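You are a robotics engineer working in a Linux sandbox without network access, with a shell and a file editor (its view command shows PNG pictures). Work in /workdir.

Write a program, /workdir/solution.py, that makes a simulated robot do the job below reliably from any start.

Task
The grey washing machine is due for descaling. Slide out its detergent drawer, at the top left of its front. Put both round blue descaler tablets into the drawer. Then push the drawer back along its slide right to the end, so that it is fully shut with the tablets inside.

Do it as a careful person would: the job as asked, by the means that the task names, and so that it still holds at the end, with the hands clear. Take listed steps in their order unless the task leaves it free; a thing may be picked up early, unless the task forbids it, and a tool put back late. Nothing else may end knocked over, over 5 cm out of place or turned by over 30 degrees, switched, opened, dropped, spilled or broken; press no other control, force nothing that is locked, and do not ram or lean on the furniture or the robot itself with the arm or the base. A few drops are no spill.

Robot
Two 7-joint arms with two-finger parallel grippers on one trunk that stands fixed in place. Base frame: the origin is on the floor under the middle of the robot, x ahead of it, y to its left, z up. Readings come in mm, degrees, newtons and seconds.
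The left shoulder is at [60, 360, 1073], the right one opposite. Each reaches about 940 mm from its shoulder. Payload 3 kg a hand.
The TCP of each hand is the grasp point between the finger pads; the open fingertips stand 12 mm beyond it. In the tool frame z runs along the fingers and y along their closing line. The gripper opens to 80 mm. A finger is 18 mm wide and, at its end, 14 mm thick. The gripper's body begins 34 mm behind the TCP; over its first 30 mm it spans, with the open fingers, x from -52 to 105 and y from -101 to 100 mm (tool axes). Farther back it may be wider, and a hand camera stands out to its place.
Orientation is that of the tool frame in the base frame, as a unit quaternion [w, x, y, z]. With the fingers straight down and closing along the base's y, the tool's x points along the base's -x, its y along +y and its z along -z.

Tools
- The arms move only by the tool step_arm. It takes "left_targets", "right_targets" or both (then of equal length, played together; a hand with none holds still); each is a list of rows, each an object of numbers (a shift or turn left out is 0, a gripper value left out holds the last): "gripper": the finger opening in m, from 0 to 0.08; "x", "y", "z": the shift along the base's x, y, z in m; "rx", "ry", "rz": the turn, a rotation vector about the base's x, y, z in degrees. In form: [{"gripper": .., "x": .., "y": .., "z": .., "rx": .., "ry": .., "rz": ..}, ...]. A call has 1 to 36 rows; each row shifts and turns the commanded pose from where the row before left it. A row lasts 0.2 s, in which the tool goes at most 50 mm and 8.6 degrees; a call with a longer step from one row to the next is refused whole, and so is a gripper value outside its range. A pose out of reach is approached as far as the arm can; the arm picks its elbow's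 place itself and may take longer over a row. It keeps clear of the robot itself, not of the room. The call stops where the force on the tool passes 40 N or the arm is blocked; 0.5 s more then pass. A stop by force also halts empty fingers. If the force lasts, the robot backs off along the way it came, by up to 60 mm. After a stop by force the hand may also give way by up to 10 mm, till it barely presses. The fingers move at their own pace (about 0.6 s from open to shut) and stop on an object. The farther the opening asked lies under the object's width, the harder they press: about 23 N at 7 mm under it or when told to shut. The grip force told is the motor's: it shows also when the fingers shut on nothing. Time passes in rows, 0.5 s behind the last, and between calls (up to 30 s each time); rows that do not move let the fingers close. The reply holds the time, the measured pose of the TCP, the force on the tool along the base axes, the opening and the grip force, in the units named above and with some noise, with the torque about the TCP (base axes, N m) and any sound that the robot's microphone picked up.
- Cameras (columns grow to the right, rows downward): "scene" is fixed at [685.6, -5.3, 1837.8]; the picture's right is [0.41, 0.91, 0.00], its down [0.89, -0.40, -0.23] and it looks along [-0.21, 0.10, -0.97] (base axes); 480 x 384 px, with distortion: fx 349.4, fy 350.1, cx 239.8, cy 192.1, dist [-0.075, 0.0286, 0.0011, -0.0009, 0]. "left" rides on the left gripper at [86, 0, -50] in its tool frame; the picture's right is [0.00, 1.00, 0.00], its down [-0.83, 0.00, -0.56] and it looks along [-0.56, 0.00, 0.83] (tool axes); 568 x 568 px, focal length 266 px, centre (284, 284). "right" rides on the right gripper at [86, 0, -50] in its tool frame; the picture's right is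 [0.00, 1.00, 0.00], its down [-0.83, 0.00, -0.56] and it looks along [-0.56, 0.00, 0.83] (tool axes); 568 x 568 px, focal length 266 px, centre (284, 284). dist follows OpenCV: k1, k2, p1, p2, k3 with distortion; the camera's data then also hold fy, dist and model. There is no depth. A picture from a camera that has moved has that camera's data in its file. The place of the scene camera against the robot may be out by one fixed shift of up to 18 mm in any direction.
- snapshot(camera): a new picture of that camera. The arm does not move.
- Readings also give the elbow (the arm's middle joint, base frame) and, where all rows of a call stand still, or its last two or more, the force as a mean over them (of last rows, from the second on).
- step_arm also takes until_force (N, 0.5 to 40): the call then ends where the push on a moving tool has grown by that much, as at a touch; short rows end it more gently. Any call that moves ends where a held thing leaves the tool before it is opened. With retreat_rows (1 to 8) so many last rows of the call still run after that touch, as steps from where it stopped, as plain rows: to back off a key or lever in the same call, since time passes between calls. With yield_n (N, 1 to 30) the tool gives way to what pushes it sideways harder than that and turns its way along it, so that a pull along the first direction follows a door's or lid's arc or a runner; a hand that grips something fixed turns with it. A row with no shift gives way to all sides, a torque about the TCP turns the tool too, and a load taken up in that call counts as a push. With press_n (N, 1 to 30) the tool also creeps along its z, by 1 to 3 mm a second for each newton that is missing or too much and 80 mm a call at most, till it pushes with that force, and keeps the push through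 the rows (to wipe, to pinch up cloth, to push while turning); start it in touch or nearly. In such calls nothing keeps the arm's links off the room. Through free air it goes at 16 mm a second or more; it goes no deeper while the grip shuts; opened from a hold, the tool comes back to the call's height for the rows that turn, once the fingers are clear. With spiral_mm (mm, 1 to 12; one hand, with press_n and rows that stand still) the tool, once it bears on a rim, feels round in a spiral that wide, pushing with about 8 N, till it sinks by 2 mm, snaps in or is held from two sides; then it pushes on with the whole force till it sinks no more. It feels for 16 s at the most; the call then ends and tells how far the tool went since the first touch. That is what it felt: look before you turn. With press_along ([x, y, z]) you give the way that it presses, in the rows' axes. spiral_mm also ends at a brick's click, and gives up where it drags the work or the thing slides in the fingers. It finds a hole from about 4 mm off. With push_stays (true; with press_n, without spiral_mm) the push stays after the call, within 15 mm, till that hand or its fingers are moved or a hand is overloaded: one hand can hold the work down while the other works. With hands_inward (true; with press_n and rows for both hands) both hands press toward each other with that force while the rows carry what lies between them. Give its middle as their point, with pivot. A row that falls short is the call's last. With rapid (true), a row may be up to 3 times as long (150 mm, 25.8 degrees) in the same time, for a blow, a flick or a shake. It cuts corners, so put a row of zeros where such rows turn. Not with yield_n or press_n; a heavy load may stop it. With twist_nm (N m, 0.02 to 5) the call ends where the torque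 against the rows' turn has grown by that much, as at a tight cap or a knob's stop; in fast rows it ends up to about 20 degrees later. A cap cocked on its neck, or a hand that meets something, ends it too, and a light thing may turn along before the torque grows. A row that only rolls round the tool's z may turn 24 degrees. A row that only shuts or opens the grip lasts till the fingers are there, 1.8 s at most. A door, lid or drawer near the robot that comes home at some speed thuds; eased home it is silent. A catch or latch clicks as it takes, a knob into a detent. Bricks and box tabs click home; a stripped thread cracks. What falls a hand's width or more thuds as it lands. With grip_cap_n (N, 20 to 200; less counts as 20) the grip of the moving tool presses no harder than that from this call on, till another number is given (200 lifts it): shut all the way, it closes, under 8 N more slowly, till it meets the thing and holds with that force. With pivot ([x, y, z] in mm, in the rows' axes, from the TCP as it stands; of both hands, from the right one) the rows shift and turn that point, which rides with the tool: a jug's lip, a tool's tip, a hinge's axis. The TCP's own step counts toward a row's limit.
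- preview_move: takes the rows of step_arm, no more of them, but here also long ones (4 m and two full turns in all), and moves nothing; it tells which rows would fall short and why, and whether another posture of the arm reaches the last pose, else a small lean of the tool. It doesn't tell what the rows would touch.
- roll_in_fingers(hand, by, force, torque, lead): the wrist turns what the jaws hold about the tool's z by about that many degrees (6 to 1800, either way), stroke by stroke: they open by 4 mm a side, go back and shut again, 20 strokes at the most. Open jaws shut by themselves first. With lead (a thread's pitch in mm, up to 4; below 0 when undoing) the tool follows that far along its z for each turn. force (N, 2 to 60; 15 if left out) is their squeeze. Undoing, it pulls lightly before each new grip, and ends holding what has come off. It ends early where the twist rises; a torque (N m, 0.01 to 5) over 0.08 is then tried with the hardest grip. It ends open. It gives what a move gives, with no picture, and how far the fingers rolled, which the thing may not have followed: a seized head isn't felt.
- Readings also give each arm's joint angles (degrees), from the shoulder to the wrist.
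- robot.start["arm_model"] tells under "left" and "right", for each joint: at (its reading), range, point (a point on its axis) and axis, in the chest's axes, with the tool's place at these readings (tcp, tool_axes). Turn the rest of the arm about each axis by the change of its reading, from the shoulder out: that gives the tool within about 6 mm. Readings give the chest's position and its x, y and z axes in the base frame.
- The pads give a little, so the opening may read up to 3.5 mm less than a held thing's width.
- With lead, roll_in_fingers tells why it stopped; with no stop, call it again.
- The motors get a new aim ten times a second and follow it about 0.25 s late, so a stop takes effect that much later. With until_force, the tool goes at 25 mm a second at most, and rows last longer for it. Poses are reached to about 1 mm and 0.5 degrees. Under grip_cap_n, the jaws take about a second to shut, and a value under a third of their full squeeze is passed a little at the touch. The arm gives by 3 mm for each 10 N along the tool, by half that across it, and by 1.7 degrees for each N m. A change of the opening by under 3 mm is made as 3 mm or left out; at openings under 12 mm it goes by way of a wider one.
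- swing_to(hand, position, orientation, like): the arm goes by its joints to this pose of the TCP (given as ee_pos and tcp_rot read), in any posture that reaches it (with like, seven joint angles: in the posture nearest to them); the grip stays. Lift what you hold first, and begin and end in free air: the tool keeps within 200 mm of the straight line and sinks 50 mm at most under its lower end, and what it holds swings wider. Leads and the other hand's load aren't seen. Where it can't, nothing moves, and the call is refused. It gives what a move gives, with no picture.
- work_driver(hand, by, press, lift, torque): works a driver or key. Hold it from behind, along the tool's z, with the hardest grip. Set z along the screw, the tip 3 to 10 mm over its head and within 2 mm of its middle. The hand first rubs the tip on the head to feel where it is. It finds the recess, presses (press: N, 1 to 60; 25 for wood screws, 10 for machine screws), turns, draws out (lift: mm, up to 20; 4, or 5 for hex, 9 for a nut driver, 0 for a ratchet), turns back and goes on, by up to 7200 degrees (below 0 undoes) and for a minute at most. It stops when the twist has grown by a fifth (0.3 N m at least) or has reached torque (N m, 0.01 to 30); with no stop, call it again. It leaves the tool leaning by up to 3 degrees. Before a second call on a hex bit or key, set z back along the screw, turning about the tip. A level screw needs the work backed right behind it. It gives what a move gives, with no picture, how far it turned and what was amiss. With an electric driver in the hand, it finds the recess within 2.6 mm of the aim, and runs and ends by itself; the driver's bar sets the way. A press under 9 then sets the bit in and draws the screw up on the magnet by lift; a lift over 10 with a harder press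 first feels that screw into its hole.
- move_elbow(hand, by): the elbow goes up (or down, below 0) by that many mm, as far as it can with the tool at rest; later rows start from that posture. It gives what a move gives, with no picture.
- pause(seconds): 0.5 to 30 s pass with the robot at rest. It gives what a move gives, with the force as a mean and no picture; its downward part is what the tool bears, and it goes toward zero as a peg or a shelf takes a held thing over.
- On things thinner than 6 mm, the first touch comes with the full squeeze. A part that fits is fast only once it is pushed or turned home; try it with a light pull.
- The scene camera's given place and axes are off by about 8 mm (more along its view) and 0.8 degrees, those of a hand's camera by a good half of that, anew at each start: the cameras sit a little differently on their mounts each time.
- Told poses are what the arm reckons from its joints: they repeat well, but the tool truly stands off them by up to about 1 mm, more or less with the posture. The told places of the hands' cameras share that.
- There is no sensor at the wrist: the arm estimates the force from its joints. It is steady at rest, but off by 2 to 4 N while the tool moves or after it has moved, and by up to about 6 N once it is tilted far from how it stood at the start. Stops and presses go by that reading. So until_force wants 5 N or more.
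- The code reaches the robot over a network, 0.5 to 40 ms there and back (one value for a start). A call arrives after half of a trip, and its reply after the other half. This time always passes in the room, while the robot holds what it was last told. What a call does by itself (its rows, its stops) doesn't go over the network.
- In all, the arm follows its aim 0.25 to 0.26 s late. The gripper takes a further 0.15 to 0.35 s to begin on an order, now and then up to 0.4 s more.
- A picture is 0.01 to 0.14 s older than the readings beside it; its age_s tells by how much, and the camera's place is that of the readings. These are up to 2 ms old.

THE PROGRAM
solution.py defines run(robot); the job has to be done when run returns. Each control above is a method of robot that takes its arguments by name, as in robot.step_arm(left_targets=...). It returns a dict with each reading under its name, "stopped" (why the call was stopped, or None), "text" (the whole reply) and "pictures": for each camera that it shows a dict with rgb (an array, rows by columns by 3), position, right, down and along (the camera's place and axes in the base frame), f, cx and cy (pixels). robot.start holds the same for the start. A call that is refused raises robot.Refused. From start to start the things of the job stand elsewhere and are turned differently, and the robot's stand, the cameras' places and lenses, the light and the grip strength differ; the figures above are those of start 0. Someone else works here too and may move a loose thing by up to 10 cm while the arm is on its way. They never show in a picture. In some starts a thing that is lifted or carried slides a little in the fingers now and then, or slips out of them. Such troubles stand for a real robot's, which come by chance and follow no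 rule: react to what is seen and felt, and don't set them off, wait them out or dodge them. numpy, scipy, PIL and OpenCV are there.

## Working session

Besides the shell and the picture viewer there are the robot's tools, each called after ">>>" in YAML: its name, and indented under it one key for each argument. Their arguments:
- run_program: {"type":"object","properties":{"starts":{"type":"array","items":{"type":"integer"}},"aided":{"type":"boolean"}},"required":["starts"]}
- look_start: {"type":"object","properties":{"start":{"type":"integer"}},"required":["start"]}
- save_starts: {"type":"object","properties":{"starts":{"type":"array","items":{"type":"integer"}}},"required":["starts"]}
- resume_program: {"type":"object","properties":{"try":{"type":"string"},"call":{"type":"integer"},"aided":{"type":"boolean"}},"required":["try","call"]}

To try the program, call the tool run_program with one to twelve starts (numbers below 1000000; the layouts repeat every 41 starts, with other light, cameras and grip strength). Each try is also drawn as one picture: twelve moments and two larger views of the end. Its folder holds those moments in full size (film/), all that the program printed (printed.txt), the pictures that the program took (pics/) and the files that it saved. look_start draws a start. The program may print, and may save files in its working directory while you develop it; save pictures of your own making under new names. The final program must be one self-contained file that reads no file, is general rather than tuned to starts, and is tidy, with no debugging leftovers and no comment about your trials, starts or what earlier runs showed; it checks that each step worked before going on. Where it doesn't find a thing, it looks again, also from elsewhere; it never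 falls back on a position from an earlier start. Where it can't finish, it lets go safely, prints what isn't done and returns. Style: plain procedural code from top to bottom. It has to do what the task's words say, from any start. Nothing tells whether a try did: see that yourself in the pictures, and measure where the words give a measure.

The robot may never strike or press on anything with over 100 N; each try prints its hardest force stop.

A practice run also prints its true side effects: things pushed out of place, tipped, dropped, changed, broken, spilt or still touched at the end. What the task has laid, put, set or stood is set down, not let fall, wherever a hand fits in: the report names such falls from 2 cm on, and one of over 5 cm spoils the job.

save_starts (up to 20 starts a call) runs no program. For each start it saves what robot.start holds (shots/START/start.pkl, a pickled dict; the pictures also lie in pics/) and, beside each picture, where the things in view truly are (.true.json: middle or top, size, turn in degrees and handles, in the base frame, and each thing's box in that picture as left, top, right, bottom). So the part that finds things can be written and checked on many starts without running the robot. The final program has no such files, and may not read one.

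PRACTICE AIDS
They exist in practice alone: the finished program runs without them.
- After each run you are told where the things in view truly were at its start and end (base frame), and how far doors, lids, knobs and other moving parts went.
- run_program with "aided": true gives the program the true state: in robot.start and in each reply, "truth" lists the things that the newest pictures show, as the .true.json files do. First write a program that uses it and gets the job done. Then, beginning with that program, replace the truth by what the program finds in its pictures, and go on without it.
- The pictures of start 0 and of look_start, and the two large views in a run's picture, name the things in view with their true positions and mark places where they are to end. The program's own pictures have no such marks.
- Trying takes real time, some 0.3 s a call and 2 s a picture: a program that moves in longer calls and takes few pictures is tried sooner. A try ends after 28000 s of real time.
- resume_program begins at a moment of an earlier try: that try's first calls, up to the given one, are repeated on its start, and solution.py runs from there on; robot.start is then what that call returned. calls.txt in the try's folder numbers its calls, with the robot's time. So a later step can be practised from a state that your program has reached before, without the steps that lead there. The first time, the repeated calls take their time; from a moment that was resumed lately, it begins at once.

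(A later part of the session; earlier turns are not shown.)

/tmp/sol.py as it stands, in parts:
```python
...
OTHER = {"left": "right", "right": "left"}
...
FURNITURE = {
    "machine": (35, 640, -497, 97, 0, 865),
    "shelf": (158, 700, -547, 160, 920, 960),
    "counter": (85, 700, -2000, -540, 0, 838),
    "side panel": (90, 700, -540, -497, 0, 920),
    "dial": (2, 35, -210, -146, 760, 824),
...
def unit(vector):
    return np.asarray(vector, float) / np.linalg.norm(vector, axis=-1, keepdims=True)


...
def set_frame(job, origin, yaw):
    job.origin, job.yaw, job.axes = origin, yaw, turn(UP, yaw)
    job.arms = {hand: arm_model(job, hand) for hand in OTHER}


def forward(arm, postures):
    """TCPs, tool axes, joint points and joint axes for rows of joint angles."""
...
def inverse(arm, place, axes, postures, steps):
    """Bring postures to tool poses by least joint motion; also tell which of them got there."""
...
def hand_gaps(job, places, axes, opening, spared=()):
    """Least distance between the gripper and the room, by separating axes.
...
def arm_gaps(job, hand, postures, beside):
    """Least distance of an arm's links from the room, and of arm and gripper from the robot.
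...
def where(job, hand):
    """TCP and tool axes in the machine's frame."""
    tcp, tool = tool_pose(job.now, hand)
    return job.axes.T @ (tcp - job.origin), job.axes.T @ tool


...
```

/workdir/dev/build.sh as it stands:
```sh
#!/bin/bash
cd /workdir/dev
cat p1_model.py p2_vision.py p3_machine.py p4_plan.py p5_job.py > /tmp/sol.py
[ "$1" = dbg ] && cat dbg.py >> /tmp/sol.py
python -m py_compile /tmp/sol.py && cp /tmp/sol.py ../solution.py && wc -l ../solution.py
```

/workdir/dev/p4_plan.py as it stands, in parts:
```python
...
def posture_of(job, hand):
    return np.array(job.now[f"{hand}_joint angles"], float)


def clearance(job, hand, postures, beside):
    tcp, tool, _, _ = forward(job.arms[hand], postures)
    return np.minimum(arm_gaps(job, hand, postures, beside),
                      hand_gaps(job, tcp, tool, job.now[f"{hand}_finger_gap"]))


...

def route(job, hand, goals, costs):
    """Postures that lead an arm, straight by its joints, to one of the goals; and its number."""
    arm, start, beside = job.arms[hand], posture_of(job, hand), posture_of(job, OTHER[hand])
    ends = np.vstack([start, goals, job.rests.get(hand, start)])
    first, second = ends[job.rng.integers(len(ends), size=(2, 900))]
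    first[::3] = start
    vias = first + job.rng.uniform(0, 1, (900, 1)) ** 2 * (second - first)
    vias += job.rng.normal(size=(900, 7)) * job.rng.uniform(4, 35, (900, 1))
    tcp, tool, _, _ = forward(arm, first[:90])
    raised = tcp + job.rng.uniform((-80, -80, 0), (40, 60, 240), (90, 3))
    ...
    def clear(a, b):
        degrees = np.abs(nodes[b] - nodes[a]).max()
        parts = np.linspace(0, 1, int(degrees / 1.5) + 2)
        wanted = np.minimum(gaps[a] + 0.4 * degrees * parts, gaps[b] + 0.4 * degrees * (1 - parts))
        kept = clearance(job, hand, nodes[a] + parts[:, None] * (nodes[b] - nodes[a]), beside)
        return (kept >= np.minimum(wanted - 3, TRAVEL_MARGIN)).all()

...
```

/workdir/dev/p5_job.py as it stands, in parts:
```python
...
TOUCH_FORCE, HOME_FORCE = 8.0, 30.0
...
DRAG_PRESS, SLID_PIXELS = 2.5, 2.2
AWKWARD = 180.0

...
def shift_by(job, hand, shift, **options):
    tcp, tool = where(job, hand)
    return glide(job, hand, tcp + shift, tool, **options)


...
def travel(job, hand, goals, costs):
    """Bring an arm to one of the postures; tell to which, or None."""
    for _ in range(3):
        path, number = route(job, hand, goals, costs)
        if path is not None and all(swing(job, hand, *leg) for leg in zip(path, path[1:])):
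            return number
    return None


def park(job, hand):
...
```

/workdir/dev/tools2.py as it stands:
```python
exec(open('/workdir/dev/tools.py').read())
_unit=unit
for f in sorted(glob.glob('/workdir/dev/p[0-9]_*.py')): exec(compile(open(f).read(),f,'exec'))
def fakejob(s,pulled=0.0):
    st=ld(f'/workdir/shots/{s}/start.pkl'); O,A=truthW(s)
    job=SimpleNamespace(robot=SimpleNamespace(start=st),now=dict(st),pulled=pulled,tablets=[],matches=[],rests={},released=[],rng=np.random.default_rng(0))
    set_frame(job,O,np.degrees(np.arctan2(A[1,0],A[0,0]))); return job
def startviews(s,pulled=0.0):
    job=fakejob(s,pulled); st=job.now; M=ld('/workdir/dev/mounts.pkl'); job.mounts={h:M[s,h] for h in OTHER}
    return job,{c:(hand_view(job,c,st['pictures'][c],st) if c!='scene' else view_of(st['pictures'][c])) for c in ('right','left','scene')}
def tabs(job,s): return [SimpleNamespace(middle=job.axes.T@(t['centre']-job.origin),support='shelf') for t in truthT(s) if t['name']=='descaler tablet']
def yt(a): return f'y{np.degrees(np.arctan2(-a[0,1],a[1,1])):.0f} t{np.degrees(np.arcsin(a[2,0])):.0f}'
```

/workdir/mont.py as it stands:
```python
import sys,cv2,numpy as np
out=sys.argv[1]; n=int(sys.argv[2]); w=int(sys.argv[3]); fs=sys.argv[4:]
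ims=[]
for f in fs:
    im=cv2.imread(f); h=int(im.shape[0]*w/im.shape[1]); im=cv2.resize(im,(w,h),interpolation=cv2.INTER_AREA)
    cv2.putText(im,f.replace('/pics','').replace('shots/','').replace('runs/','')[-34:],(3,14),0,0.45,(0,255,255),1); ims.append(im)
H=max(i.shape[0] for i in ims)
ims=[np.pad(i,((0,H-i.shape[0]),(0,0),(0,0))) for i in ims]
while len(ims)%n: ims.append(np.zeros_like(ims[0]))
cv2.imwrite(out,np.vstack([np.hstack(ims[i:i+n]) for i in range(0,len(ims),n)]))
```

```bash
cd /workdir; ls runs/033_start308/pics | grep png; cat dev/lastlook.sh; cat dev/p2_vision.py
```

```text
000_left.png
000_right.png
000_scene.png
011_left.png
020_left.png
035_right.png
054_right.png
068_left.png
074_left.png
079_left.png
086_left.png
094_left.png
106_right.png
123_right.png
136_left.png
140_left.png
147_left.png
154_left.png
159_left.png
162_left.png
164_left.png
166_left.png
175_right.png
191_left.png
#!/bin/bash
# montage of the last picture taken before the drawer is shut
out=$1; shift; files=""
for r in "$@"; do files="$files $(ls $r/pics/*.png | grep -v '/000_' | tail -2 | head -1)"; done
python mont.py $out 4 350 $files
# ---------------------------------------------------------------- seeing

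PAD_CORNER = np.array([9.0, 9.5, -4.0])
SURE_FIT, TRAY_FIT = 0.78, 0.5
FLAT_SIGHT = 0.25
SUPPORTS = ("shelf", "machine", "counter", "tray")
SOLID = ("machine", "shelf", "counter", "microwave", "wall", "drawer front")


def tool_pose(readings, hand):
    """TCP and tool axes in the base frame."""
    w, x, y, z = readings[f"{hand}_tcp_rot"]
    return np.array(readings[f"{hand}_ee_pos"], float), Rotation.from_quat([x, y, z, w]).as_matrix()


def view_of(picture):
    """A picture with its camera in the base frame, freed of distortion."""
    lens = np.array([[picture["f"], 0, picture["cx"] - 0.5],
                     [0, picture.get("fy", picture["f"]), picture["cy"] - 0.5], [0, 0, 1]])
    rgb = np.ascontiguousarray(picture["rgb"], np.uint8)
    if "dist" in picture:
        rgb = cv2.undistort(rgb, lens, np.array(picture["dist"], float))
    axes = np.column_stack([picture[name] for name in ("right", "down", "along")])
    return SimpleNamespace(rgb=rgb, lens=lens, place=np.array(picture["position"], float),
                           axes=Rotation.from_matrix(axes).as_matrix(),
                           free=np.ones(rgb.shape[:2], np.uint8))


def eye_of(job, view):
    return job.axes.T @ (view.place - job.origin)


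def brightness(view, blur):
    return cv2.GaussianBlur(np.log(view.rgb.astype(np.float32).mean(2) + 25), (0, 0), blur)


def project(view, points):
    """Pixels of points in the base frame; those behind the camera land far outside."""
    local = (points - view.place) @ view.axes
    pixels = (local / np.maximum(local[..., 2:], 1e-3)) @ view.lens.T
    return np.where(local[..., 2:] > 10, np.clip(pixels[..., :2], -3000, 3000), -3000)


def sample(image, pixels):
    """The image's values at pixels, NaN outside it."""
    flat = pixels.reshape(-1, 2).astype(np.float32)
    rows = np.pad(flat, ((0, 1024 - len(flat) % 1024), (0, 0))).reshape(-1, 1024, 2)
    values = cv2.remap(image, rows, None, cv2.INTER_LINEAR, borderValue=np.nan)
    return values.ravel()[:len(flat)].reshape(pixels.shape[:-1])


def polish(score, start, step):
    """The nearest maximum of score."""
    simplex = np.vstack([start, start + np.diag(step)])
    return minimize(lambda x: -score(x), start, method="Nelder-Mead",
                    options={"initial_simplex": simplex, "xatol": 0.02, "fatol": 1e-4}).x


def mount_error(picture, readings, hand):
    """How a hand's camera sits off its given place, from the pads' borders on the fingers.

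    Returns its shift in its own axes and its roll.
    """
    view = view_of(picture)
    tcp, tool = tool_pose(readings, hand)
    x, y, z = PAD_CORNER + V * readings[f"{hand}_finger_gap"] / 2
    pairs = [((x, y + 0.8, z + s), (x, y - 0.8, z + s)) for s in np.linspace(2, 14, 8)]
    pairs += [((x - s, y + 0.4, z - 0.8), (x - s, y - 0.4, z + 0.8)) for s in np.linspace(2, 15, 8)]
    pairs = np.concatenate([pairs, np.array(pairs) * [1, -1, 1]])
    local = (pairs @ tool.T + tcp - view.place) @ view.axes

    def contrast(image, shifts, roll):
        points = (local - np.reshape(shifts, (-1, 1, 1, 3))) @ turn(UP, roll)
        values = sample(image, ((points / points[..., 2:]) @ view.lens.T)[..., :2])
        return np.tanh(np.nan_to_num(values[..., 0] - values[..., 1]) * 2).mean(1)

    shifts = grid(np.arange(-15.0, 16), np.arange(-15.0, 16), np.arange(-26.0, 27, 1.5))
    best = shifts[contrast(brightness(view, 1.5), shifts, 0).argmax()]
    image = brightness(view, 2.0)
    best = polish(lambda e: contrast(image, e[:3], e[3])[0], np.append(best, 0), [0.5] * 3 + [0.2])
    return best[:3], best[3]


def hand_view(job, hand, picture, readings):
    """A hand camera's picture with the mount's error taken out and the gripper masked."""
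    view = view_of(picture)
    shift, roll = job.mounts[hand]
    view.place = view.place + view.axes @ shift
    view.axes = view.axes @ turn(UP, roll)
    tcp, tool = tool_pose(readings, hand)
    inner = readings[f"{hand}_finger_gap"] / 2
    for side in (-1, 1):
        for thick, reach in ((16, (-6, 13)), (28, (-36, -6))):
            corners = grid((-11, 11), side * (inner + np.array([-1, thick])), reach)
            outline = cv2.convexHull(project(view, corners @ tool.T + tcp).astype(np.int32))
            cv2.fillConvexPoly(view.free, outline, 0)
    view.free[int(project(view, tcp + tool @ (21, 0, -32))[1]):] = 0
    return view


def hidden(job, eyes, points):
    """Which points lie behind or in something solid, this taken 3 mm smaller all round."""
    centres, halves, _ = measures(obstacles(job)[name] for name in SOLID)
    eyes, ways = eyes[..., None, :], (points - eyes)[..., None, :] + 1e-9
    ends = np.array([(centres + side * (halves - 3) - eyes) / ways for side in (-1, 1)])
    near, far = ends.min(0).max(-1), ends.max(0).min(-1)
    return ((near <= far) & (near > 0) & (near < 1)).any(-1)


def blue_spots(view):
    """Patches that are bluer than what lies around them and than the grey gripper, whose body
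    fills the picture's last rows. They are cut out at many levels."""
    rgb = cv2.GaussianBlur(view.rgb.astype(np.float32), (0, 0), 1) + 20
    blue = np.log(rgb[..., 2] / rgb[..., 0])
    blue -= np.median(blue[-25:])
    usable = (view.free > 0) & (rgb.mean(2) > 60)
    for level in np.arange(-0.04, 0.34, 0.02):
        above = ((blue > level) & usable).astype(np.uint8)
        above = cv2.morphologyEx(above, cv2.MORPH_OPEN, np.ones((3, 3), np.uint8))
        _, labels, stats, _ = cv2.connectedComponentsWithStats(above)
        for label in np.flatnonzero((stats[:, 4] > 30) & (stats[:, 4] < 12000)):
            left, top, width, height, _ = stats[label]
            window = np.s_[max(top - 8, 0):top + height + 8, max(left - 8, 0):left + width + 8]
            core = (labels[window] == label).astype(np.uint8)
            rings = [cv2.dilate(core, np.ones((size, size), np.uint8)) for size in (5, 13)]
            inside = np.median(blue[window][core > 0])
            outside = np.median(blue[window][rings[1] > rings[0]])
            if inside > max(0.06, outside + 0.05) and level > outside + 0.25 * (inside - outside):
                yield labels == label


def with_halves(spot):
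    """A patch and, if it has a waist, its parts on both sides of that."""
    outlines, _ = cv2.findContours(spot.astype(np.uint8), cv2.RETR_EXTERNAL, cv2.CHAIN_APPROX_NONE)
    outline = max(outlines, key=len)[:, 0]
    hull = cv2.convexHull(outline)
    dents = np.array([cv2.pointPolygonTest(hull, point.tolist(), True) for point in outline])
    if dents.max() < max(1.5, len(outline) / 80):
        return [spot]
    outline = np.roll(outline, -dents.argmax(), 0)
    facing = outline[len(outline) // 4:-len(outline) // 4] - outline[0]
    across, down = facing[np.linalg.norm(facing, axis=1).argmin()]
    rows, columns = np.indices(spot.shape)
    side = (rows - outline[0, 1]) * across > (columns - outline[0, 0]) * down
    return [part for part in (spot, spot & side, spot & ~side) if part.sum() > 30]


def as_tablet(job, view, spot):
    """Read a blue patch as a tablet that lies flat on something; None if nothing is there.

    It has its middle, the name of its support, and fit: the share of overlap between
    the patch and its outline.
    """
    room, eye = obstacles(job), eye_of(job, view)
    row, column = np.argwhere(spot).mean(0)
    way = unit(job.axes.T @ view.axes @ np.linalg.solve(view.lens, [column, row, 1]))
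    if way[2] > -FLAT_SIGHT:
        return None
    rim = turn(UP, np.arange(0, 360, 15)) @ (TABLET_RADIUS * U)
    rim = np.vstack([rim + side * TABLET_HEIGHT / 2 * UP for side in (-1, 1)])
    for name in SUPPORTS:
        u0, u1, v0, v1, _, top = room[name]
        reach = (top + TABLET_HEIGHT / 2 - eye[2]) / way[2]
        middle = eye + reach * way
        over = reach > 0 and u0 - 8 < middle[0] < u1 and v0 - 8 < middle[1] < v1 + 8
        if not over or hidden(job, eye, middle + max(TRAY_RIM - middle[2], 0) * way / way[2]):
            continue
        outline = project(view, (middle + rim) @ job.axes.T + job.origin)
        shape = cv2.fillConvexPoly(np.zeros(spot.shape, np.uint8), cv2.convexHull(
            (outline * 16).astype(np.int32)), 1, shift=4) > 0
        return SimpleNamespace(middle=middle, support=name,
                               fit=(shape & spot).sum() / (shape | spot).sum())
    return None


def tablets_in(job, view):
    """The tablets in a picture, the best seen first. In the drawer they need not lie flat."""
    found = [as_tablet(job, view, part) for spot in blue_spots(view) for part in with_halves(spot)]
    tablets = []
    for tablet in sorted(filter(None, found), key=lambda tablet: -tablet.fit):
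        if (tablet.fit > (TRAY_FIT if tablet.support == "tray" else SURE_FIT)
                and all(np.linalg.norm(tablet.middle - kept.middle) > 22 for kept in tablets)):
            tablets.append(tablet)
    return tablets


def overlook(job, eyes, middle, steepness):
    """Which eyes look down on a tablet and its surroundings, with at least that sine."""
    around = middle + grid((-18, 18), (-18, 18), (0,))
    steep = unit(eyes - middle)[..., 2] > steepness
    return steep & ~hidden(job, eyes[..., None, :], around).any(-1)


def note_tablets(job, view):
    """Take the tablets' places from a picture; keep only those known before that it cannot show."""
    seen = tablets_in(job, view)
    for tablet in job.tablets:
        around = (tablet.middle + grid((-20, 20), (-20, 20), (0,))) @ job.axes.T + job.origin
        shown = sample(view.free.astype(np.float32), project(view, around))
        in_sight = (shown > 0.9).all() and overlook(job, eye_of(job, view), tablet.middle, 0.35)
        if not in_sight and all(np.linalg.norm(tablet.middle - new.middle) > 26 for new in seen):
            seen.append(tablet)
    job.tablets = sorted(seen, key=lambda tablet: tablet.fit < SURE_FIT)[:TABLETS]
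```

```bash
cd /workdir; python mont.py /tmp/m308.png 2 568 runs/033_start308/pics/094_left.png runs/033_start308/pics/154_left.png runs/033_start308/pics/159_left.png runs/033_start308/pics/166_left.png
```

```text
(no output)
```

View /tmp/m308.png

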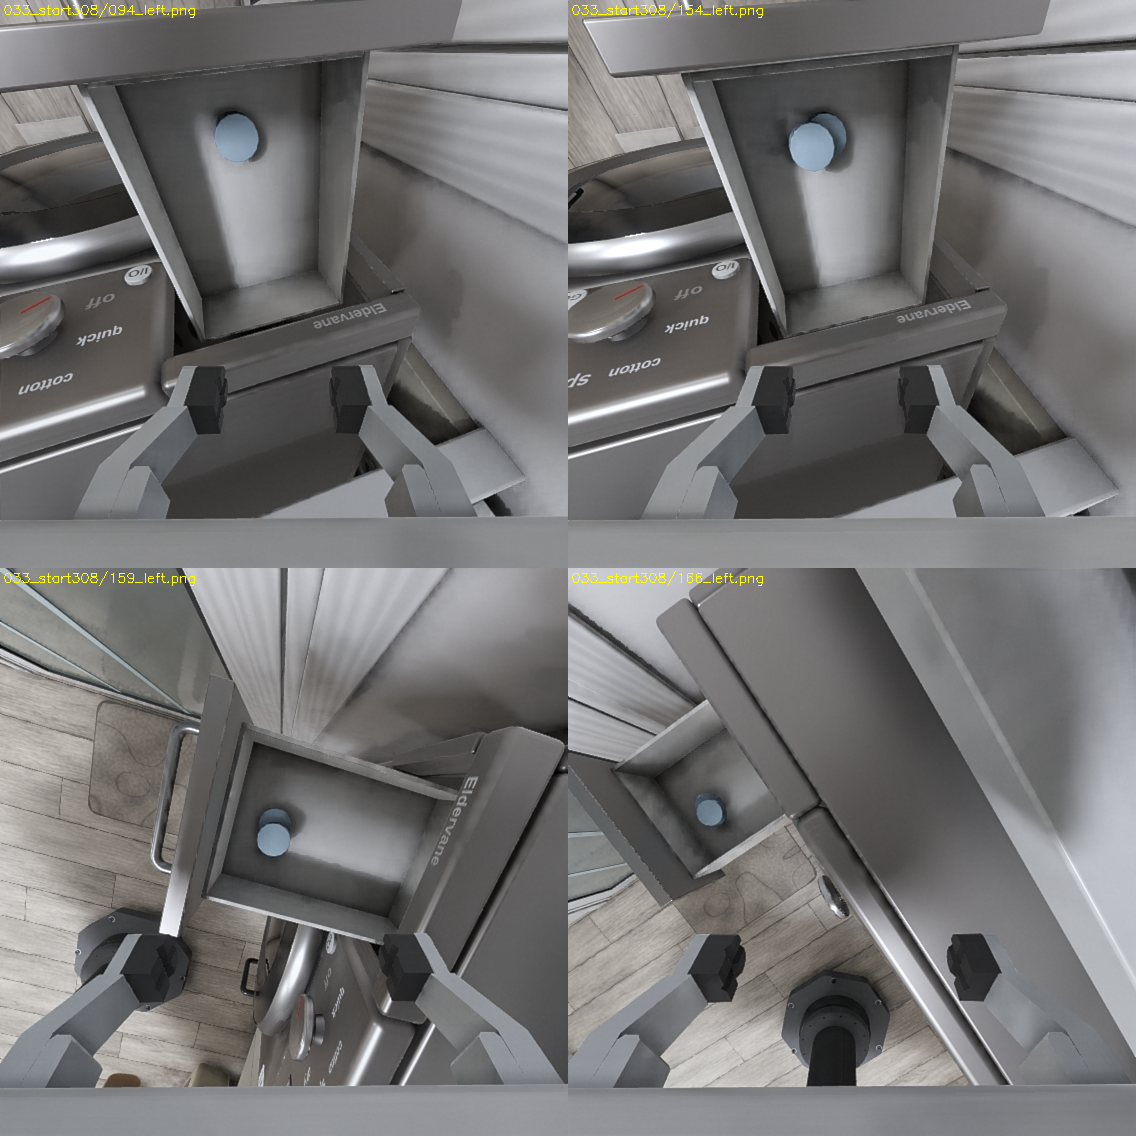

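```bash
cd /workdir; export OMP_NUM_THREADS=1 OPENBLAS_NUM_THREADS=1; cat > dev/t40.py <<'E'
exec(open('/workdir/dev/tools2.py').read())
np.set_printoptions(precision=1, suppress=True, linewidth=170)
L=pickle.load(open('/workdir/runs/033_start296/log.pkl','rb'))
job=fakejob(296%41)
print(job.origin,job.yaw, L[5]['origin'],L[5]['yaw'])
set_frame(job,L[5]['origin'],L[5]['yaw'])
a=np.array(L[4]['right_joint angles']); b=np.array(L[5]['args']['like']); c=np.array(L[5]['right_joint angles'])
print(a,b,c,sep='\n'); print(L[5]['text'])
print((c-a)/(b-a))
job.now=L[4]
for t in np.linspace(0,1,11):
    q=a+t*(b-a); tcp,tool,_,_=forward(job.arms['right'],q)
    print(t.round(1),tcp[0],hand_gaps(job,tcp,tool,40)[0].round(1),arm_gaps(job,'right',q,posture_of(job,'left'))[0].round(1), yt(tool[0]))
tcp,tool,_,_=forward(job.arms['right'],c); print(tcp,hand_gaps(job,tcp,tool,40),yt(tool[0]),tool[0])
print(L[5]['right_contact_force'], L[5]['right_torque'])
E
python dev/t40.py
```

```text
[666.  83.   0.] -45.0 [664.7  82.    0. ] -45.0
[ -5.8 -13.2  -0.5 118.2  -0.1  75.   -6.3]
[ 10.8  -2.3  13.9 103.3 -29.   79.7  19.6]
[  1.   -6.   12.8 108.3 -19.   79.1  11. ]
time_s: 12.9
left_ee_pos: [240.5, 382.3, 1297.4]
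left_tcp_rot: [-0.003, 0.441, 0.896, -0.049]
left_contact_force: [1.2, -1.1, 0.7]
left_torque: [0.21, 0.16, 0.01]
left_finger_gap: 80.0
left_grip_force: 0.0
left_joint angles: [-7.0, -59.3, -2.2, 130.2, 2.7, 112.5, -59.5]
left_elbow: [-168.1, 335.0, 1304.9]
right_ee_pos: [586.0, -291.4, 1195.6]
right_tcp_rot: [0.024, -0.057, 0.983, -0.172]
right_contact_force: [-2.5, -5.7, 0.5]
right_torque: [-0.05, 0.02, -0.01]
right_finger_gap: 48.6
right_grip_force: 3.5
right_joint angles: [1.0, -6.0, 12.8, 108.3, -19.0, 79.1, 11.0]
right_elbow: [106.9, -341.1, 1396.2]
chest position: [0.0, 0.2, 1073.1]
chest axes: [[1.0, 0.0002, 0.0001], [-0.0002, 1.0, 0.0001], [-0.0001, -0.0001, 1.0]]
stops so far: 1, the hardest at 50 N
stopped (right hand): the force on the tool passed its limit at 50 N (the readings are from after the stop); the commanded pose is now the measured one
[0.4 0.7 0.9 0.7 0.7 0.9 0.7]
0.0 [ 266.3 -435.2 1172.8] -31.9 24.3 y45 t-0
0.1 [ 259.6 -417.4 1175.5] -24.6 42.7 y46 t0
0.2 [ 252.2 -399.4 1178.6] -9.2 36.9 y47 t0
0.3 [ 244.  -381.2 1182. ] -3.3 27.8 y49 t0
0.4 [ 235.  -362.9 1185.7] -6.0 26.7 y50 t-0
0.5 [ 225.  -344.5 1189.8] -4.1 35.7 y51 t-1
0.6 [ 214.1 -326.  1194.2] -2.8 52.1 y52 t-2
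0.7 [ 202.3 -307.6 1199. ] -10.8 65.0 y52 t-3
0.8 [ 189.4 -289.2 1204.1] 1.4 79.3 y53 t-4
0.9 [ 175.4 -271.  1209.5] 13.3 95.7 y53 t-6
1.0 [ 160.4 -253.  1215.3] 27.7 114.0 y54 t-7
[[ 208.  -319.7 1195.6]] [-4.8] y51 t-2 [[-0.6 -0.7  0.3]
 [-0.8  0.6 -0.2]
 [-0.  -0.3 -0.9]]
[-2.5, -5.7, 0.5] [-0.05, 0.02, -0.01]
```

View /workdir/runs/033_start296/film.png

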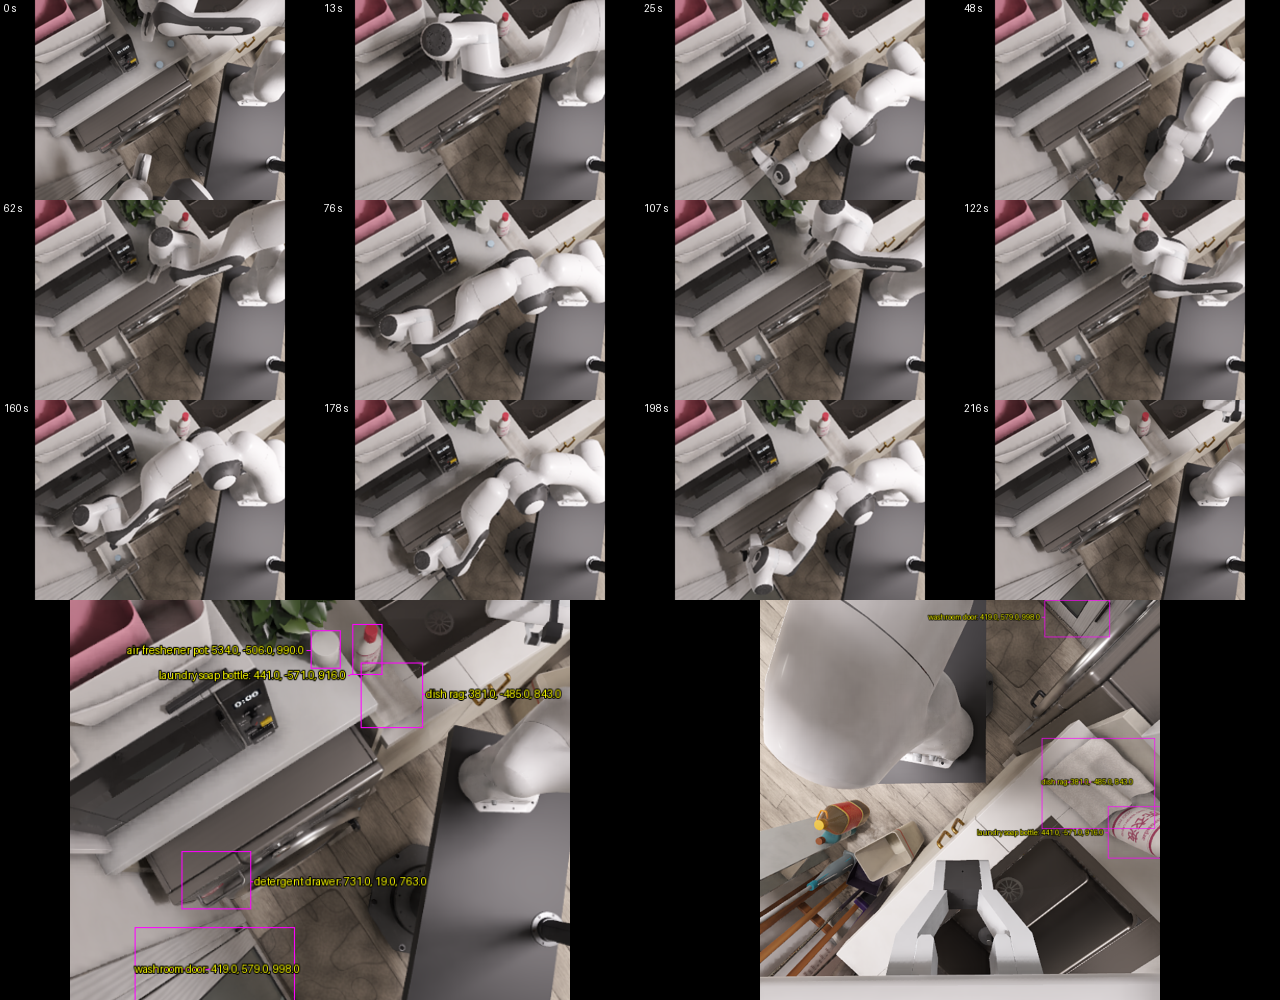

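```bash
cd /workdir; export OMP_NUM_THREADS=1 OPENBLAS_NUM_THREADS=1; cat > dev/t41.py <<'E'
exec(open('/workdir/dev/tools2.py').read())
np.set_printoptions(precision=1, suppress=True, linewidth=170)
F0=dict(FURNITURE)
for s in range(41):
    job=fakejob(s)
    for hand in OTHER:
        q=posture_of(job,hand); b=posture_of(job,OTHER[hand])
        FURNITURE.clear(); FURNITURE.update(F0)
        c=clearance(job,hand,q,b)[0]
        if c<25:
            out=[]
            for n in F0:
                FURNITURE.clear(); FURNITURE.update({'machine':F0['machine'],n:F0[n]})
                g=clearance(job,hand,q,b)[0]
                if g<40: out.append(f'{n} {g:.0f}')
            print(s,hand,where(job,hand)[0],out)
E
python dev/t41.py
```

```text
1 left [-599.5   65.9 1181.8] ['wall 4']
13 right [ 267.6 -382.5 1227.3] ['microwave 6', 'microwave controls 21', 'tubs 23', 'leaves -10']
16 right [ 222.  -419.6 1228.1] ['leaves 12']
17 right [ 170.1 -362.5 1206.2] ['microwave 19']
18 right [ 216.  -382.  1177.8] ['microwave 5', 'microwave controls 23', 'leaves 28']
19 right [ 254.9 -388.3 1157.8] ['microwave -3', 'microwave controls 1', 'tubs 28', 'leaves -10']
24 right [ 231.2 -421.1 1246.9] ['leaves 9']
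25 right [ 233.8 -453.  1257.8] ['leaves 21']
26 left [-599.2   66.2 1156.4] ['wall 5']
30 right [ 209.7 -312.8 1226.8] ['microwave 6', 'microwave controls 25', 'tubs 21']
37 right [ 174.7 -352.7 1183.2] ['microwave 2', 'microwave controls 29']
38 right [ 210.6 -356.7 1236.1] ['microwave 37', 'microwave controls 24', 'tubs 30']
```

```bash
cd /workdir; export OMP_NUM_THREADS=1 OPENBLAS_NUM_THREADS=1; python - <<'E'
p='dev/p4_plan.py'; s=open(p).read()
s=s.replace('''def route(job, hand, goals, costs):
''','''def way_out(job, hand):
    """The straight shift that gets a tool soonest away from all that it stands close to."""
    arm, start, beside = job.arms[hand], posture_of(job, hand), posture_of(job, OTHER[hand])
    tcp, tool, _, _ = forward(arm, start)
    shifts = 80 * unit(job.rng.normal(size=(300, 3)))
    postures, merit = np.tile(start, (len(shifts), 1)), 0
    for part in (0.25, 0.5, 0.75, 1):
        postures, reached = inverse(arm, tcp + part * shifts, tool, postures, 4)
        merit += np.where(reached, clearance(job, hand, postures, beside), -np.inf)
    return shifts[merit.argmax()]


def route(job, hand, goals, costs):
''')
open(p,'w').write(s)
p='dev/p5_job.py'; s=open(p).read()
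s=s.replace('''    """Bring an arm to one of the postures; tell to which, or None."""
    for _ in range(3):
''','''    """Bring an arm to one of the postures; tell to which, or None.

    From a tight place it first feels its way into the open.
    """
    for _ in range(3):
        if clearance(job, hand, posture_of(job, hand), posture_of(job, OTHER[hand]))[0] < TIGHT:
            shift_by(job, hand, way_out(job, hand), stride=5, until_force=TOUCH_FORCE)
''')
s=s.replace("AWKWARD = 180.0","TIGHT, AWKWARD = 15.0, 180.0")
open(p,'w').write(s)
E
cat > dev/t42.py <<'E'
exec(open('/workdir/dev/tools2.py').read())
import time
np.set_printoptions(precision=0, suppress=True, linewidth=170)
F0=dict(FURNITURE)
def show(job,hand,label):
    q=posture_of(job,hand); b=posture_of(job,OTHER[hand])
    c=clearance(job,hand,q,b)[0]
    if c>=15: return
    t0=time.time(); sh=way_out(job,hand); dt=time.time()-t0
    tcp,tool,_,_=forward(job.arms[hand],q)
    parts=np.linspace(0,1,9)
    qs,_=inverse(job.arms[hand],tcp+parts[:,None]*sh,tool,np.tile(q,(9,1)),10)
    a=clearance(job,hand,qs,b)
    del FURNITURE['leaves']; h=clearance(job,hand,qs,b); FURNITURE.update(F0)
    print(label,hand,tcp[0],sh,a,h,f'{dt:.2f}s')
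for s in list(range(41))+list(range(1000,1080)):
    job=fakejob(s)
    for hand in OTHER: show(job,hand,s)
L=pickle.load(open('/workdir/runs/033_start296/log.pkl','rb'))
job=fakejob(9); set_frame(job,L[5]['origin'],L[5]['yaw'])
for k in (4,5):
    job.now=L[k]; show(job,'right',296)
print('in normal work')
for f in sorted(glob.glob('/workdir/runs/03[013]_*/log.pkl')):
    L=pickle.load(open(f,'rb')); s=int(f.split('start')[1].split('/')[0]); job=fakejob(s%41)
    for k in range(1,len(L)):
        if L[k]['control']=='swing_to' and not (L[k-1]['control']=='swing_to' and L[k-1]['hand']==L[k]['hand']):
            set_frame(job,L[k]['origin'],L[k]['yaw']); job.now=L[k-1]; job.pulled=L[k]['pulled']; show(job,L[k]['hand'],(s,k))
E
python dev/t42.py
```

```text
1 left [-600.   66. 1181.] [ -1. -80.   2.] [ 4. 14. 24. 34. 44. 54. 64. 74. 84.] [ 4. 14. 24. 34. 44. 54. 64. 74. 84.] 0.13s
13 right [ 268. -383. 1227.] [-36. -18.  69.] [-10.  -1.   8.  16.  20.  27.  35.  41.  44.] [ 6. 10. 14. 17. 20. 27. 35. 43. 47.] 0.13s
16 right [ 222. -419. 1227.] [-77. -21.   4.] [12. 22. 32. 41. 51. 61. 67. 76. 83.] [42. 44. 47. 50. 55. 61. 67. 76. 83.] 0.13s
18 right [ 216. -382. 1178.] [-56. -57.   2.] [ 5. 12. 19. 27. 36. 45. 55. 64. 73.] [ 5. 12. 19. 27. 36. 45. 55. 64. 73.] 0.13s
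19 right [ 254. -388. 1158.] [-72. -35.   2.] [-10.  -3.   4.  10.  17.  25.  34.  42.  49.] [-3.  7. 16. 23. 28. 32. 37. 42. 49.] 0.12s
24 right [ 231. -420. 1246.] [-39.  -9.  69.] [ 9. 18. 27. 35. 44. 53. 61. 70. 75.] [48. 57. 61. 65. 69. 74. 78. 82. 86.] 0.13s
26 left [-599.   66. 1156.] [ -1. -80.   2.] [ 5. 15. 25. 35. 45. 55. 65. 75. 85.] [ 5. 15. 25. 35. 45. 55. 65. 75. 85.] 0.11s
30 right [ 209. -313. 1227.] [-40. -65.  24.] [ 6. 15. 23. 31. 39. 44. 47. 50. 58.] [ 6. 15. 23. 31. 39. 44. 47. 50. 58.] 0.13s
37 right [ 175. -353. 1184.] [-56. -57.   2.] [ 2. 12. 22. 29. 39. 49. 59. 69. 79.] [ 2. 12. 22. 29. 39. 49. 59. 69. 79.] 0.11s
1000 right [ 225. -405. 1228.] [-72. -35.   2.] [11. 19. 28. 37. 45. 54. 61. 69. 79.] [37. 41. 41. 41. 46. 54. 61. 69. 79.] 0.11s
1010 right [ 182. -376. 1184.] [-56. -57.   2.] [14. 24. 31. 41. 51. 61. 71. 81. 91.] [14. 24. 31. 41. 51. 61. 71. 81. 91.] 0.11s
1027 left [ -10.   36. 1234.] [ -1. -80.   2.] [ 9. 19. 29. 39. 49. 59. 65. 65. 66.] [ 9. 19. 29. 39. 49. 59. 65. 65. 66.] 0.11s
1042 right [ 222. -346. 1253.] [-64. -36.  31.] [14. 23. 32. 41. 50. 59. 65. 72. 81.] [14. 23. 32. 41. 50. 59. 65. 69. 76.] 0.11s
1055 right [ 162. -341. 1155.] [-80.   6.  -1.] [ 0. 10. 20. 30. 40. 50. 60. 70. 79.] [ 0. 10. 20. 30. 40. 50. 60. 70. 79.] 0.13s
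1061 right [ 190. -382. 1181.] [-51. -61. -10.] [11. 21. 31. 41. 50. 60. 69. 79. 88.] [11. 21. 31. 41. 50. 60. 69. 79. 88.] 0.13s
1063 right [ 244. -382. 1238.] [-76.   2.  24.] [ 1. 10. 19. 28. 37. 46. 54. 61. 64.] [16. 22. 29. 35. 39. 46. 54. 61. 64.] 0.13s
1079 right [ 267. -444. 1178.] [-80.   6.  -1.] [-33. -23. -13.  -3.   7.  17.  27.  37.  47.] [35. 41. 45. 51. 54. 61. 62. 61. 62.] 0.13s
296 right [ 266. -435. 1173.] [-80.   6.  -1.] [-32. -22. -12.  -2.   8.  18.  28.  38.  48.] [29. 35. 40. 43. 49. 54. 54. 53. 54.] 0.12s
296 right [ 208. -320. 1196.] [-64. -38.  29.] [-4.  4. 12. 21. 30. 37. 44. 50. 57.] [-4.  4. 12. 21. 30. 37. 44. 50. 57.] 0.11s
in normal work
(231, 78) right [ 79. -17. 910.] [-63. -23.  44.] [14. 23. 32. 40. 49. 58. 64. 70. 76.] [14. 23. 32. 40. 49. 58. 64. 70. 76.] 0.12s
(212, 4) right [ 238. -436. 1160.] [-79. -11.  -1.] [-4.  5. 15. 25. 35. 45. 55. 65. 75.] [46. 52. 60. 62. 64. 65. 70. 75. 80.] 0.12s
(296, 5) right [ 266. -435. 1173.] [-80.   6.  -1.] [-32. -22. -12.  -2.   8.  18.  28.  38.  48.] [29. 35. 40. 43. 49. 54. 54. 53. 54.] 0.13s
```

```bash
cd /workdir; dev/build.sh dbg
```

```text
1385 ../solution.py
```

>>> run_program:
  starts: [296,1055,1079,19]

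```text
start 296: the program ran to its end; ended at 251 s after 114 calls; force stops 0; side effects: none; picture: runs/034_start296/film.png
truly, at the start (base frame, mm): detergent drawer middle [731.0, 19.0, 763.0], slid to 0.0 (shut 0.0, open 164.0); descaler tablet middle [508.0, -326.0, 966.0], turned -22.0 degrees; descaler tablet middle [480.0, -433.0, 966.0], turned -166.0 degrees; microwave time dial middle [617.0, -275.0, 1108.0], turned to 0.0 degrees (shut 0.0, open 300.0); microwave start button middle [611.0, -294.0, 1048.0], slid to -0.0 (shut 0.0, open 3.0); air freshener pot middle [534.0, -506.0, 990.0], turned -135.0 degrees; microwave stop button middle [636.0, -268.0, 1048.0], slid to -0.0 (shut 0.0, open 3.0); bag clip middle [695.0, -264.0, 1225.0], turned -133.0 degrees; bag clip jaw middle [694.0, -264.0, 1232.0], turned to -0.0 degrees (shut 0.0, open 120.0); pothos plant middle [621.0, -567.0, 1116.0], turned -135.0 degrees; microwave door release button middle [620.0, -278.0, 1005.0], slid to -0.0 (shut 0.0, open 10.0); white storage tub middle [815.0, -294.0, 1289.0], turned -137.0 degrees; laundry soap bottle middle [441.0, -571.0, 916.0], turned -125.0 degrees; pink strainer tub middle [842.0, -269.0, 1302.0], turned -137.0 degrees; dish rag middle [381.0, -485.0, 843.0], its own corners [[382.0, -439.0, 837.0], [274.0, -485.0, 838.0], [383.0, -585.0, 837.0], [473.0, -499.0, 838.0]], 75% lying open; microwave door middle [787.0, -133.0, 1098.0], turned to 0.0 degrees (shut 0.0, open 88.0)
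truly, at the end (base frame, mm): detergent drawer middle [731.0, 19.0, 763.0], slid to 0.0 (shut 0.0, open 164.0); laundry soap bottle middle [441.0, -571.0, 916.0], turned -125.0 degrees; dish rag middle [381.0, -485.0, 843.0], its own corners [[382.0, -439.0, 837.0], [274.0, -485.0, 838.0], [383.0, -585.0, 837.0], [473.0, -499.0, 838.0]], 75% lying open; washroom door middle [419.0, 579.0, 998.0], turned to 0.0 degrees (shut 0.0, open 88.0); air freshener pot middle [534.0, -506.0, 990.0], turned -135.0 degrees
truly, parts that move: detergent drawer slides from 0 (shut) to 164 (open) mm: 0 at the start, 0 to 161.6 on the way, 0 at the end; microwave time dial turns from 0 (shut) to 300 (open) degrees: 0 at the start, 0 to 0 on the way, 0 at the end; microwave start button slides from 0 (shut) to 3 (open) mm: -0 at the start, -0 to -0 on the way, -0 at the end; microwave stop button slides from 0 (shut) to 3 (open) mm: -0 at the start, -0 to -0 on the way, -0 at the end; bag clip jaw turns from 0 (shut) to 120 (open) degrees: -0 at the start, -0 to -0 on the way, -0 at the end; microwave door release button slides from 0 (shut) to 10 (open) mm: -0 at the start, -0 to -0 on the way, -0 at the end; microwave door turns from 0 (shut) to 88 (open) degrees: 0 at the start, 0 to 0 on the way, 0 at the end; washing machine programme dial turns from 0 (shut) to 250 (open) degrees: 0 at the start, 0 to 0 on the way, 0 at the end
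Both tablets are in the drawer and it is shut.
['] frame [663.7  82.9] -44.78 tray[-62.5  10.2]0.95 tray[-77.7 -18.7]0.93'] ['395.1', '394.2', '405.6', '406.5']

start 1055: the program ran to its end; ended at 249 s after 110 calls; force stops 0; side effects: none; picture: runs/034_start1055/film.png
truly, at the start (base frame, mm): detergent drawer middle [696.0, -17.0, 763.0], slid to 0.0 (shut 0.0, open 164.0); descaler tablet middle [525.0, -364.0, 966.0], turned -67.0 degrees; descaler tablet middle [405.0, -453.0, 966.0], turned 149.0 degrees; microwave time dial middle [582.0, -310.0, 1108.0], turned to 0.0 degrees (shut 0.0, open 300.0); microwave start button middle [575.0, -329.0, 1048.0], slid to -0.0 (shut 0.0, open 3.0); microwave stop button middle [601.0, -304.0, 1048.0], slid to -0.0 (shut 0.0, open 3.0); microwave door release button middle [585.0, -313.0, 1005.0], slid to -0.0 (shut 0.0, open 10.0); bag clip middle [660.0, -299.0, 1225.0], turned -133.0 degrees; bag clip jaw middle [659.0, -300.0, 1232.0], turned to -0.0 degrees (shut 0.0, open 120.0); air freshener pot middle [499.0, -541.0, 990.0], turned -135.0 degrees; microwave door middle [752.0, -169.0, 1098.0], turned to 0.0 degrees (shut 0.0, open 88.0); white storage tub middle [780.0, -330.0, 1289.0], turned -137.0 degrees; pothos plant middle [586.0, -602.0, 1116.0], turned -135.0 degrees; tub lid middle [885.0, -133.0, 1226.0], turned -132.0 degrees; laundry soap bottle middle [405.0, -606.0, 916.0], turned -125.0 degrees; dish rag middle [346.0, -520.0, 843.0], its own corners [[347.0, -474.0, 837.0], [239.0, -520.0, 838.0], [348.0, -620.0, 837.0], [438.0, -534.0, 838.0]], 75% lying open
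truly, at the end (base frame, mm): detergent drawer middle [696.0, -17.0, 763.0], slid to 0.0 (shut 0.0, open 164.0); washroom door middle [384.0, 544.0, 998.0], turned to 0.0 degrees (shut 0.0, open 88.0); dish rag middle [346.0, -520.0, 843.0], its own corners [[347.0, -474.0, 837.0], [239.0, -520.0, 838.0], [348.0, -620.0, 837.0], [438.0, -534.0, 838.0]], 75% lying open; laundry soap bottle middle [405.0, -606.0, 916.0], turned -125.0 degrees; air freshener pot middle [499.0, -541.0, 990.0], turned -135.0 degrees
truly, parts that move: detergent drawer slides from 0 (shut) to 164 (open) mm: 0 at the start, 0 to 160 on the way, 0 at the end; microwave time dial turns from 0 (shut) to 300 (open) degrees: 0 at the start, 0 to 0 on the way, 0 at the end; microwave start button slides from 0 (shut) to 3 (open) mm: -0 at the start, -0 to -0 on the way, -0 at the end; microwave stop button slides from 0 (shut) to 3 (open) mm: -0 at the start, -0 to -0 on the way, -0 at the end; microwave door release button slides from 0 (shut) to 10 (open) mm: -0 at the start, -0 to -0 on the way, -0 at the end; bag clip jaw turns from 0 (shut) to 120 (open) degrees: -0 at the start, -0 to -0 on the way, -0 at the end; microwave door turns from 0 (shut) to 88 (open) degrees: 0 at the start, 0 to 0 on the way, 0 at the end; washing machine programme dial turns from 0 (shut) to 250 (open) degrees: 0 at the start, 0 to 0 on the way, 0 at the end
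Both tablets are in the drawer and it is shut.
['] frame [629.   49.3] -44.99 tray[-64.8 -19.9]0.96 tray[-71.8  12.4]0.94'] ['390.6', '390.9', '401.1', '401.7']

start 1079: the program ran to its end; ended at 324 s after 143 calls; force stops 0; side effects: none; picture: runs/034_start1079/film.png
truly, at the start (base frame, mm): detergent drawer middle [696.0, -17.0, 763.0], slid to 0.0 (shut 0.0, open 164.0); descaler tablet middle [484.0, -402.0, 966.0], turned -67.0 degrees; descaler tablet middle [441.0, -497.0, 966.0], turned -24.0 degrees; microwave time dial middle [582.0, -311.0, 1108.0], turned to 0.0 degrees (shut 0.0, open 300.0); microwave start button middle [575.0, -329.0, 1048.0], slid to -0.0 (shut 0.0, open 3.0); air freshener pot middle [499.0, -541.0, 990.0], turned -135.0 degrees; microwave stop button middle [601.0, -304.0, 1048.0], slid to -0.0 (shut 0.0, open 3.0); pothos plant middle [586.0, -603.0, 1116.0], turned -135.0 degrees; bag clip middle [660.0, -299.0, 1225.0], turned -133.0 degrees; bag clip jaw middle [659.0, -300.0, 1232.0], turned to -0.0 degrees (shut 0.0, open 120.0); microwave door release button middle [585.0, -314.0, 1005.0], slid to -0.0 (shut 0.0, open 10.0); white storage tub middle [780.0, -330.0, 1289.0], turned -137.0 degrees; laundry soap bottle middle [405.0, -606.0, 916.0], turned -125.0 degrees; pink strainer tub middle [807.0, -305.0, 1302.0], turned -137.0 degrees; microwave door middle [752.0, -169.0, 1098.0], turned to 0.0 degrees (shut 0.0, open 88.0); dish rag middle [346.0, -520.0, 843.0], its own corners [[347.0, -474.0, 837.0], [239.0, -520.0, 838.0], [348.0, -620.0, 837.0], [438.0, -534.0, 838.0]], 75% lying open
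truly, at the end (base frame, mm): detergent drawer middle [696.0, -17.0, 763.0], slid to 0.0 (shut 0.0, open 164.0); washroom door middle [384.0, 544.0, 998.0], turned to 0.0 degrees (shut 0.0, open 88.0); dish rag middle [346.0, -520.0, 843.0], its own corners [[347.0, -474.0, 837.0], [239.0, -520.0, 838.0], [348.0, -620.0, 837.0], [438.0, -534.0, 838.0]], 75% lying open; laundry soap bottle middle [405.0, -606.0, 916.0], turned -125.0 degrees; air freshener pot middle [499.0, -541.0, 990.0], turned -135.0 degrees
truly, parts that move: detergent drawer slides from 0 (shut) to 164 (open) mm: 0 at the start, 0 to 159.9 on the way, 0 at the end; microwave time dial turns from 0 (shut) to 300 (open) degrees: 0 at the start, 0 to 0 on the way, 0 at the end; microwave start button slides from 0 (shut) to 3 (open) mm: -0 at the start, -0 to -0 on the way, -0 at the end; microwave stop button slides from 0 (shut) to 3 (open) mm: -0 at the start, -0 to -0 on the way, -0 at the end; bag clip jaw turns from 0 (shut) to 120 (open) degrees: -0 at the start, -0 to -0 on the way, -0 at the end; microwave door release button slides from 0 (shut) to 10 (open) mm: -0 at the start, -0 to -0 on the way, -0 at the end; microwave door turns from 0 (shut) to 88 (open) degrees: 0 at the start, 0 to 0 on the way, 0 at the end; washroom door turns from 0 (shut) to 88 (open) degrees: 0 at the start, 0 to 0 on the way, 0 at the end
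Both tablets are in the drawer and it is shut.
['] frame [627.7  49.1] -44.69 tray[-55.5 -20.9]0.96 tray[-81.2   5.8]0.91'] ['374.1', '374.2', '387.4', '378.9', '391.5', '390.7']

start 19: the program ran to its end; ended at 194 s after 94 calls; force stops 0; side effects: none; picture: runs/034_start19/film.png
truly, at the start (base frame, mm): detergent drawer middle [766.0, 54.0, 763.0], slid to 0.0 (shut 0.0, open 164.0); descaler tablet middle [560.0, -291.0, 966.0], turned 118.0 degrees; descaler tablet middle [477.0, -370.0, 966.0], turned 149.0 degrees; microwave time dial middle [653.0, -240.0, 1108.0], turned to 0.0 degrees (shut 0.0, open 300.0); microwave start button middle [646.0, -258.0, 1048.0], slid to -0.0 (shut 0.0, open 3.0); microwave stop button middle [671.0, -233.0, 1048.0], slid to -0.0 (shut 0.0, open 3.0); bag clip middle [730.0, -228.0, 1225.0], turned -133.0 degrees; bag clip jaw middle [730.0, -229.0, 1232.0], turned to -0.0 degrees (shut 0.0, open 120.0); microwave door release button middle [656.0, -243.0, 1005.0], slid to -0.0 (shut 0.0, open 10.0); air freshener pot middle [569.0, -470.0, 990.0], turned -135.0 degrees; pothos plant middle [657.0, -532.0, 1116.0], turned -135.0 degrees; white storage tub middle [850.0, -259.0, 1289.0], turned -137.0 degrees; pink strainer tub middle [878.0, -234.0, 1302.0], turned -137.0 degrees; microwave door middle [822.0, -98.0, 1098.0], turned to 0.0 degrees (shut 0.0, open 88.0); laundry soap bottle middle [476.0, -535.0, 916.0], turned -125.0 degrees; dish rag middle [417.0, -449.0, 843.0], its own corners [[417.0, -403.0, 837.0], [310.0, -449.0, 838.0], [418.0, -550.0, 837.0], [509.0, -464.0, 838.0]], 75% lying open
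truly, at the end (base frame, mm): detergent drawer middle [766.0, 54.0, 763.0], slid to 0.0 (shut 0.0, open 164.0); washroom door middle [455.0, 615.0, 998.0], turned to 0.0 degrees (shut 0.0, open 88.0); laundry soap bottle middle [476.0, -535.0, 916.0], turned -125.0 degrees; dish rag middle [417.0, -449.0, 843.0], its own corners [[417.0, -403.0, 837.0], [310.0, -449.0, 838.0], [418.0, -550.0, 837.0], [509.0, -464.0, 838.0]], 75% lying open; air freshener pot middle [569.0, -470.0, 990.0], turned -135.0 degrees
truly, parts that move: detergent drawer slides from 0 (shut) to 164 (open) mm: 0 at the start, 0 to 158.8 on the way, 0 at the end; microwave time dial turns from 0 (shut) to 300 (open) degrees: 0 at the start, 0 to 0 on the way, 0 at the end; microwave start button slides from 0 (shut) to 3 (open) mm: -0 at the start, -0 to -0 on the way, -0 at the end; microwave stop button slides from 0 (shut) to 3 (open) mm: -0 at the start, -0 to -0 on the way, -0 at the end; bag clip jaw turns from 0 (shut) to 120 (open) degrees: -0 at the start, -0 to -0 on the way, -0 at the end; microwave door release button slides from 0 (shut) to 10 (open) mm: -0 at the start, -0 to -0 on the way, -0 at the end; microwave door turns from 0 (shut) to 88 (open) degrees: 0 at the start, 0 to 0 on the way, 0 at the end; washing machine programme dial turns from 0 (shut) to 250 (open) degrees: 0 at the start, 0 to 0 on the way, 0 at the end
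Both tablets are in the drawer and it is shut.
['] frame [697.4 120.3] -44.64 tray[-59.1  11.8]0.84 tray[-75.1  -7.9]0.72'] ['382.4', '382.0', '380.8', '379.7']
```

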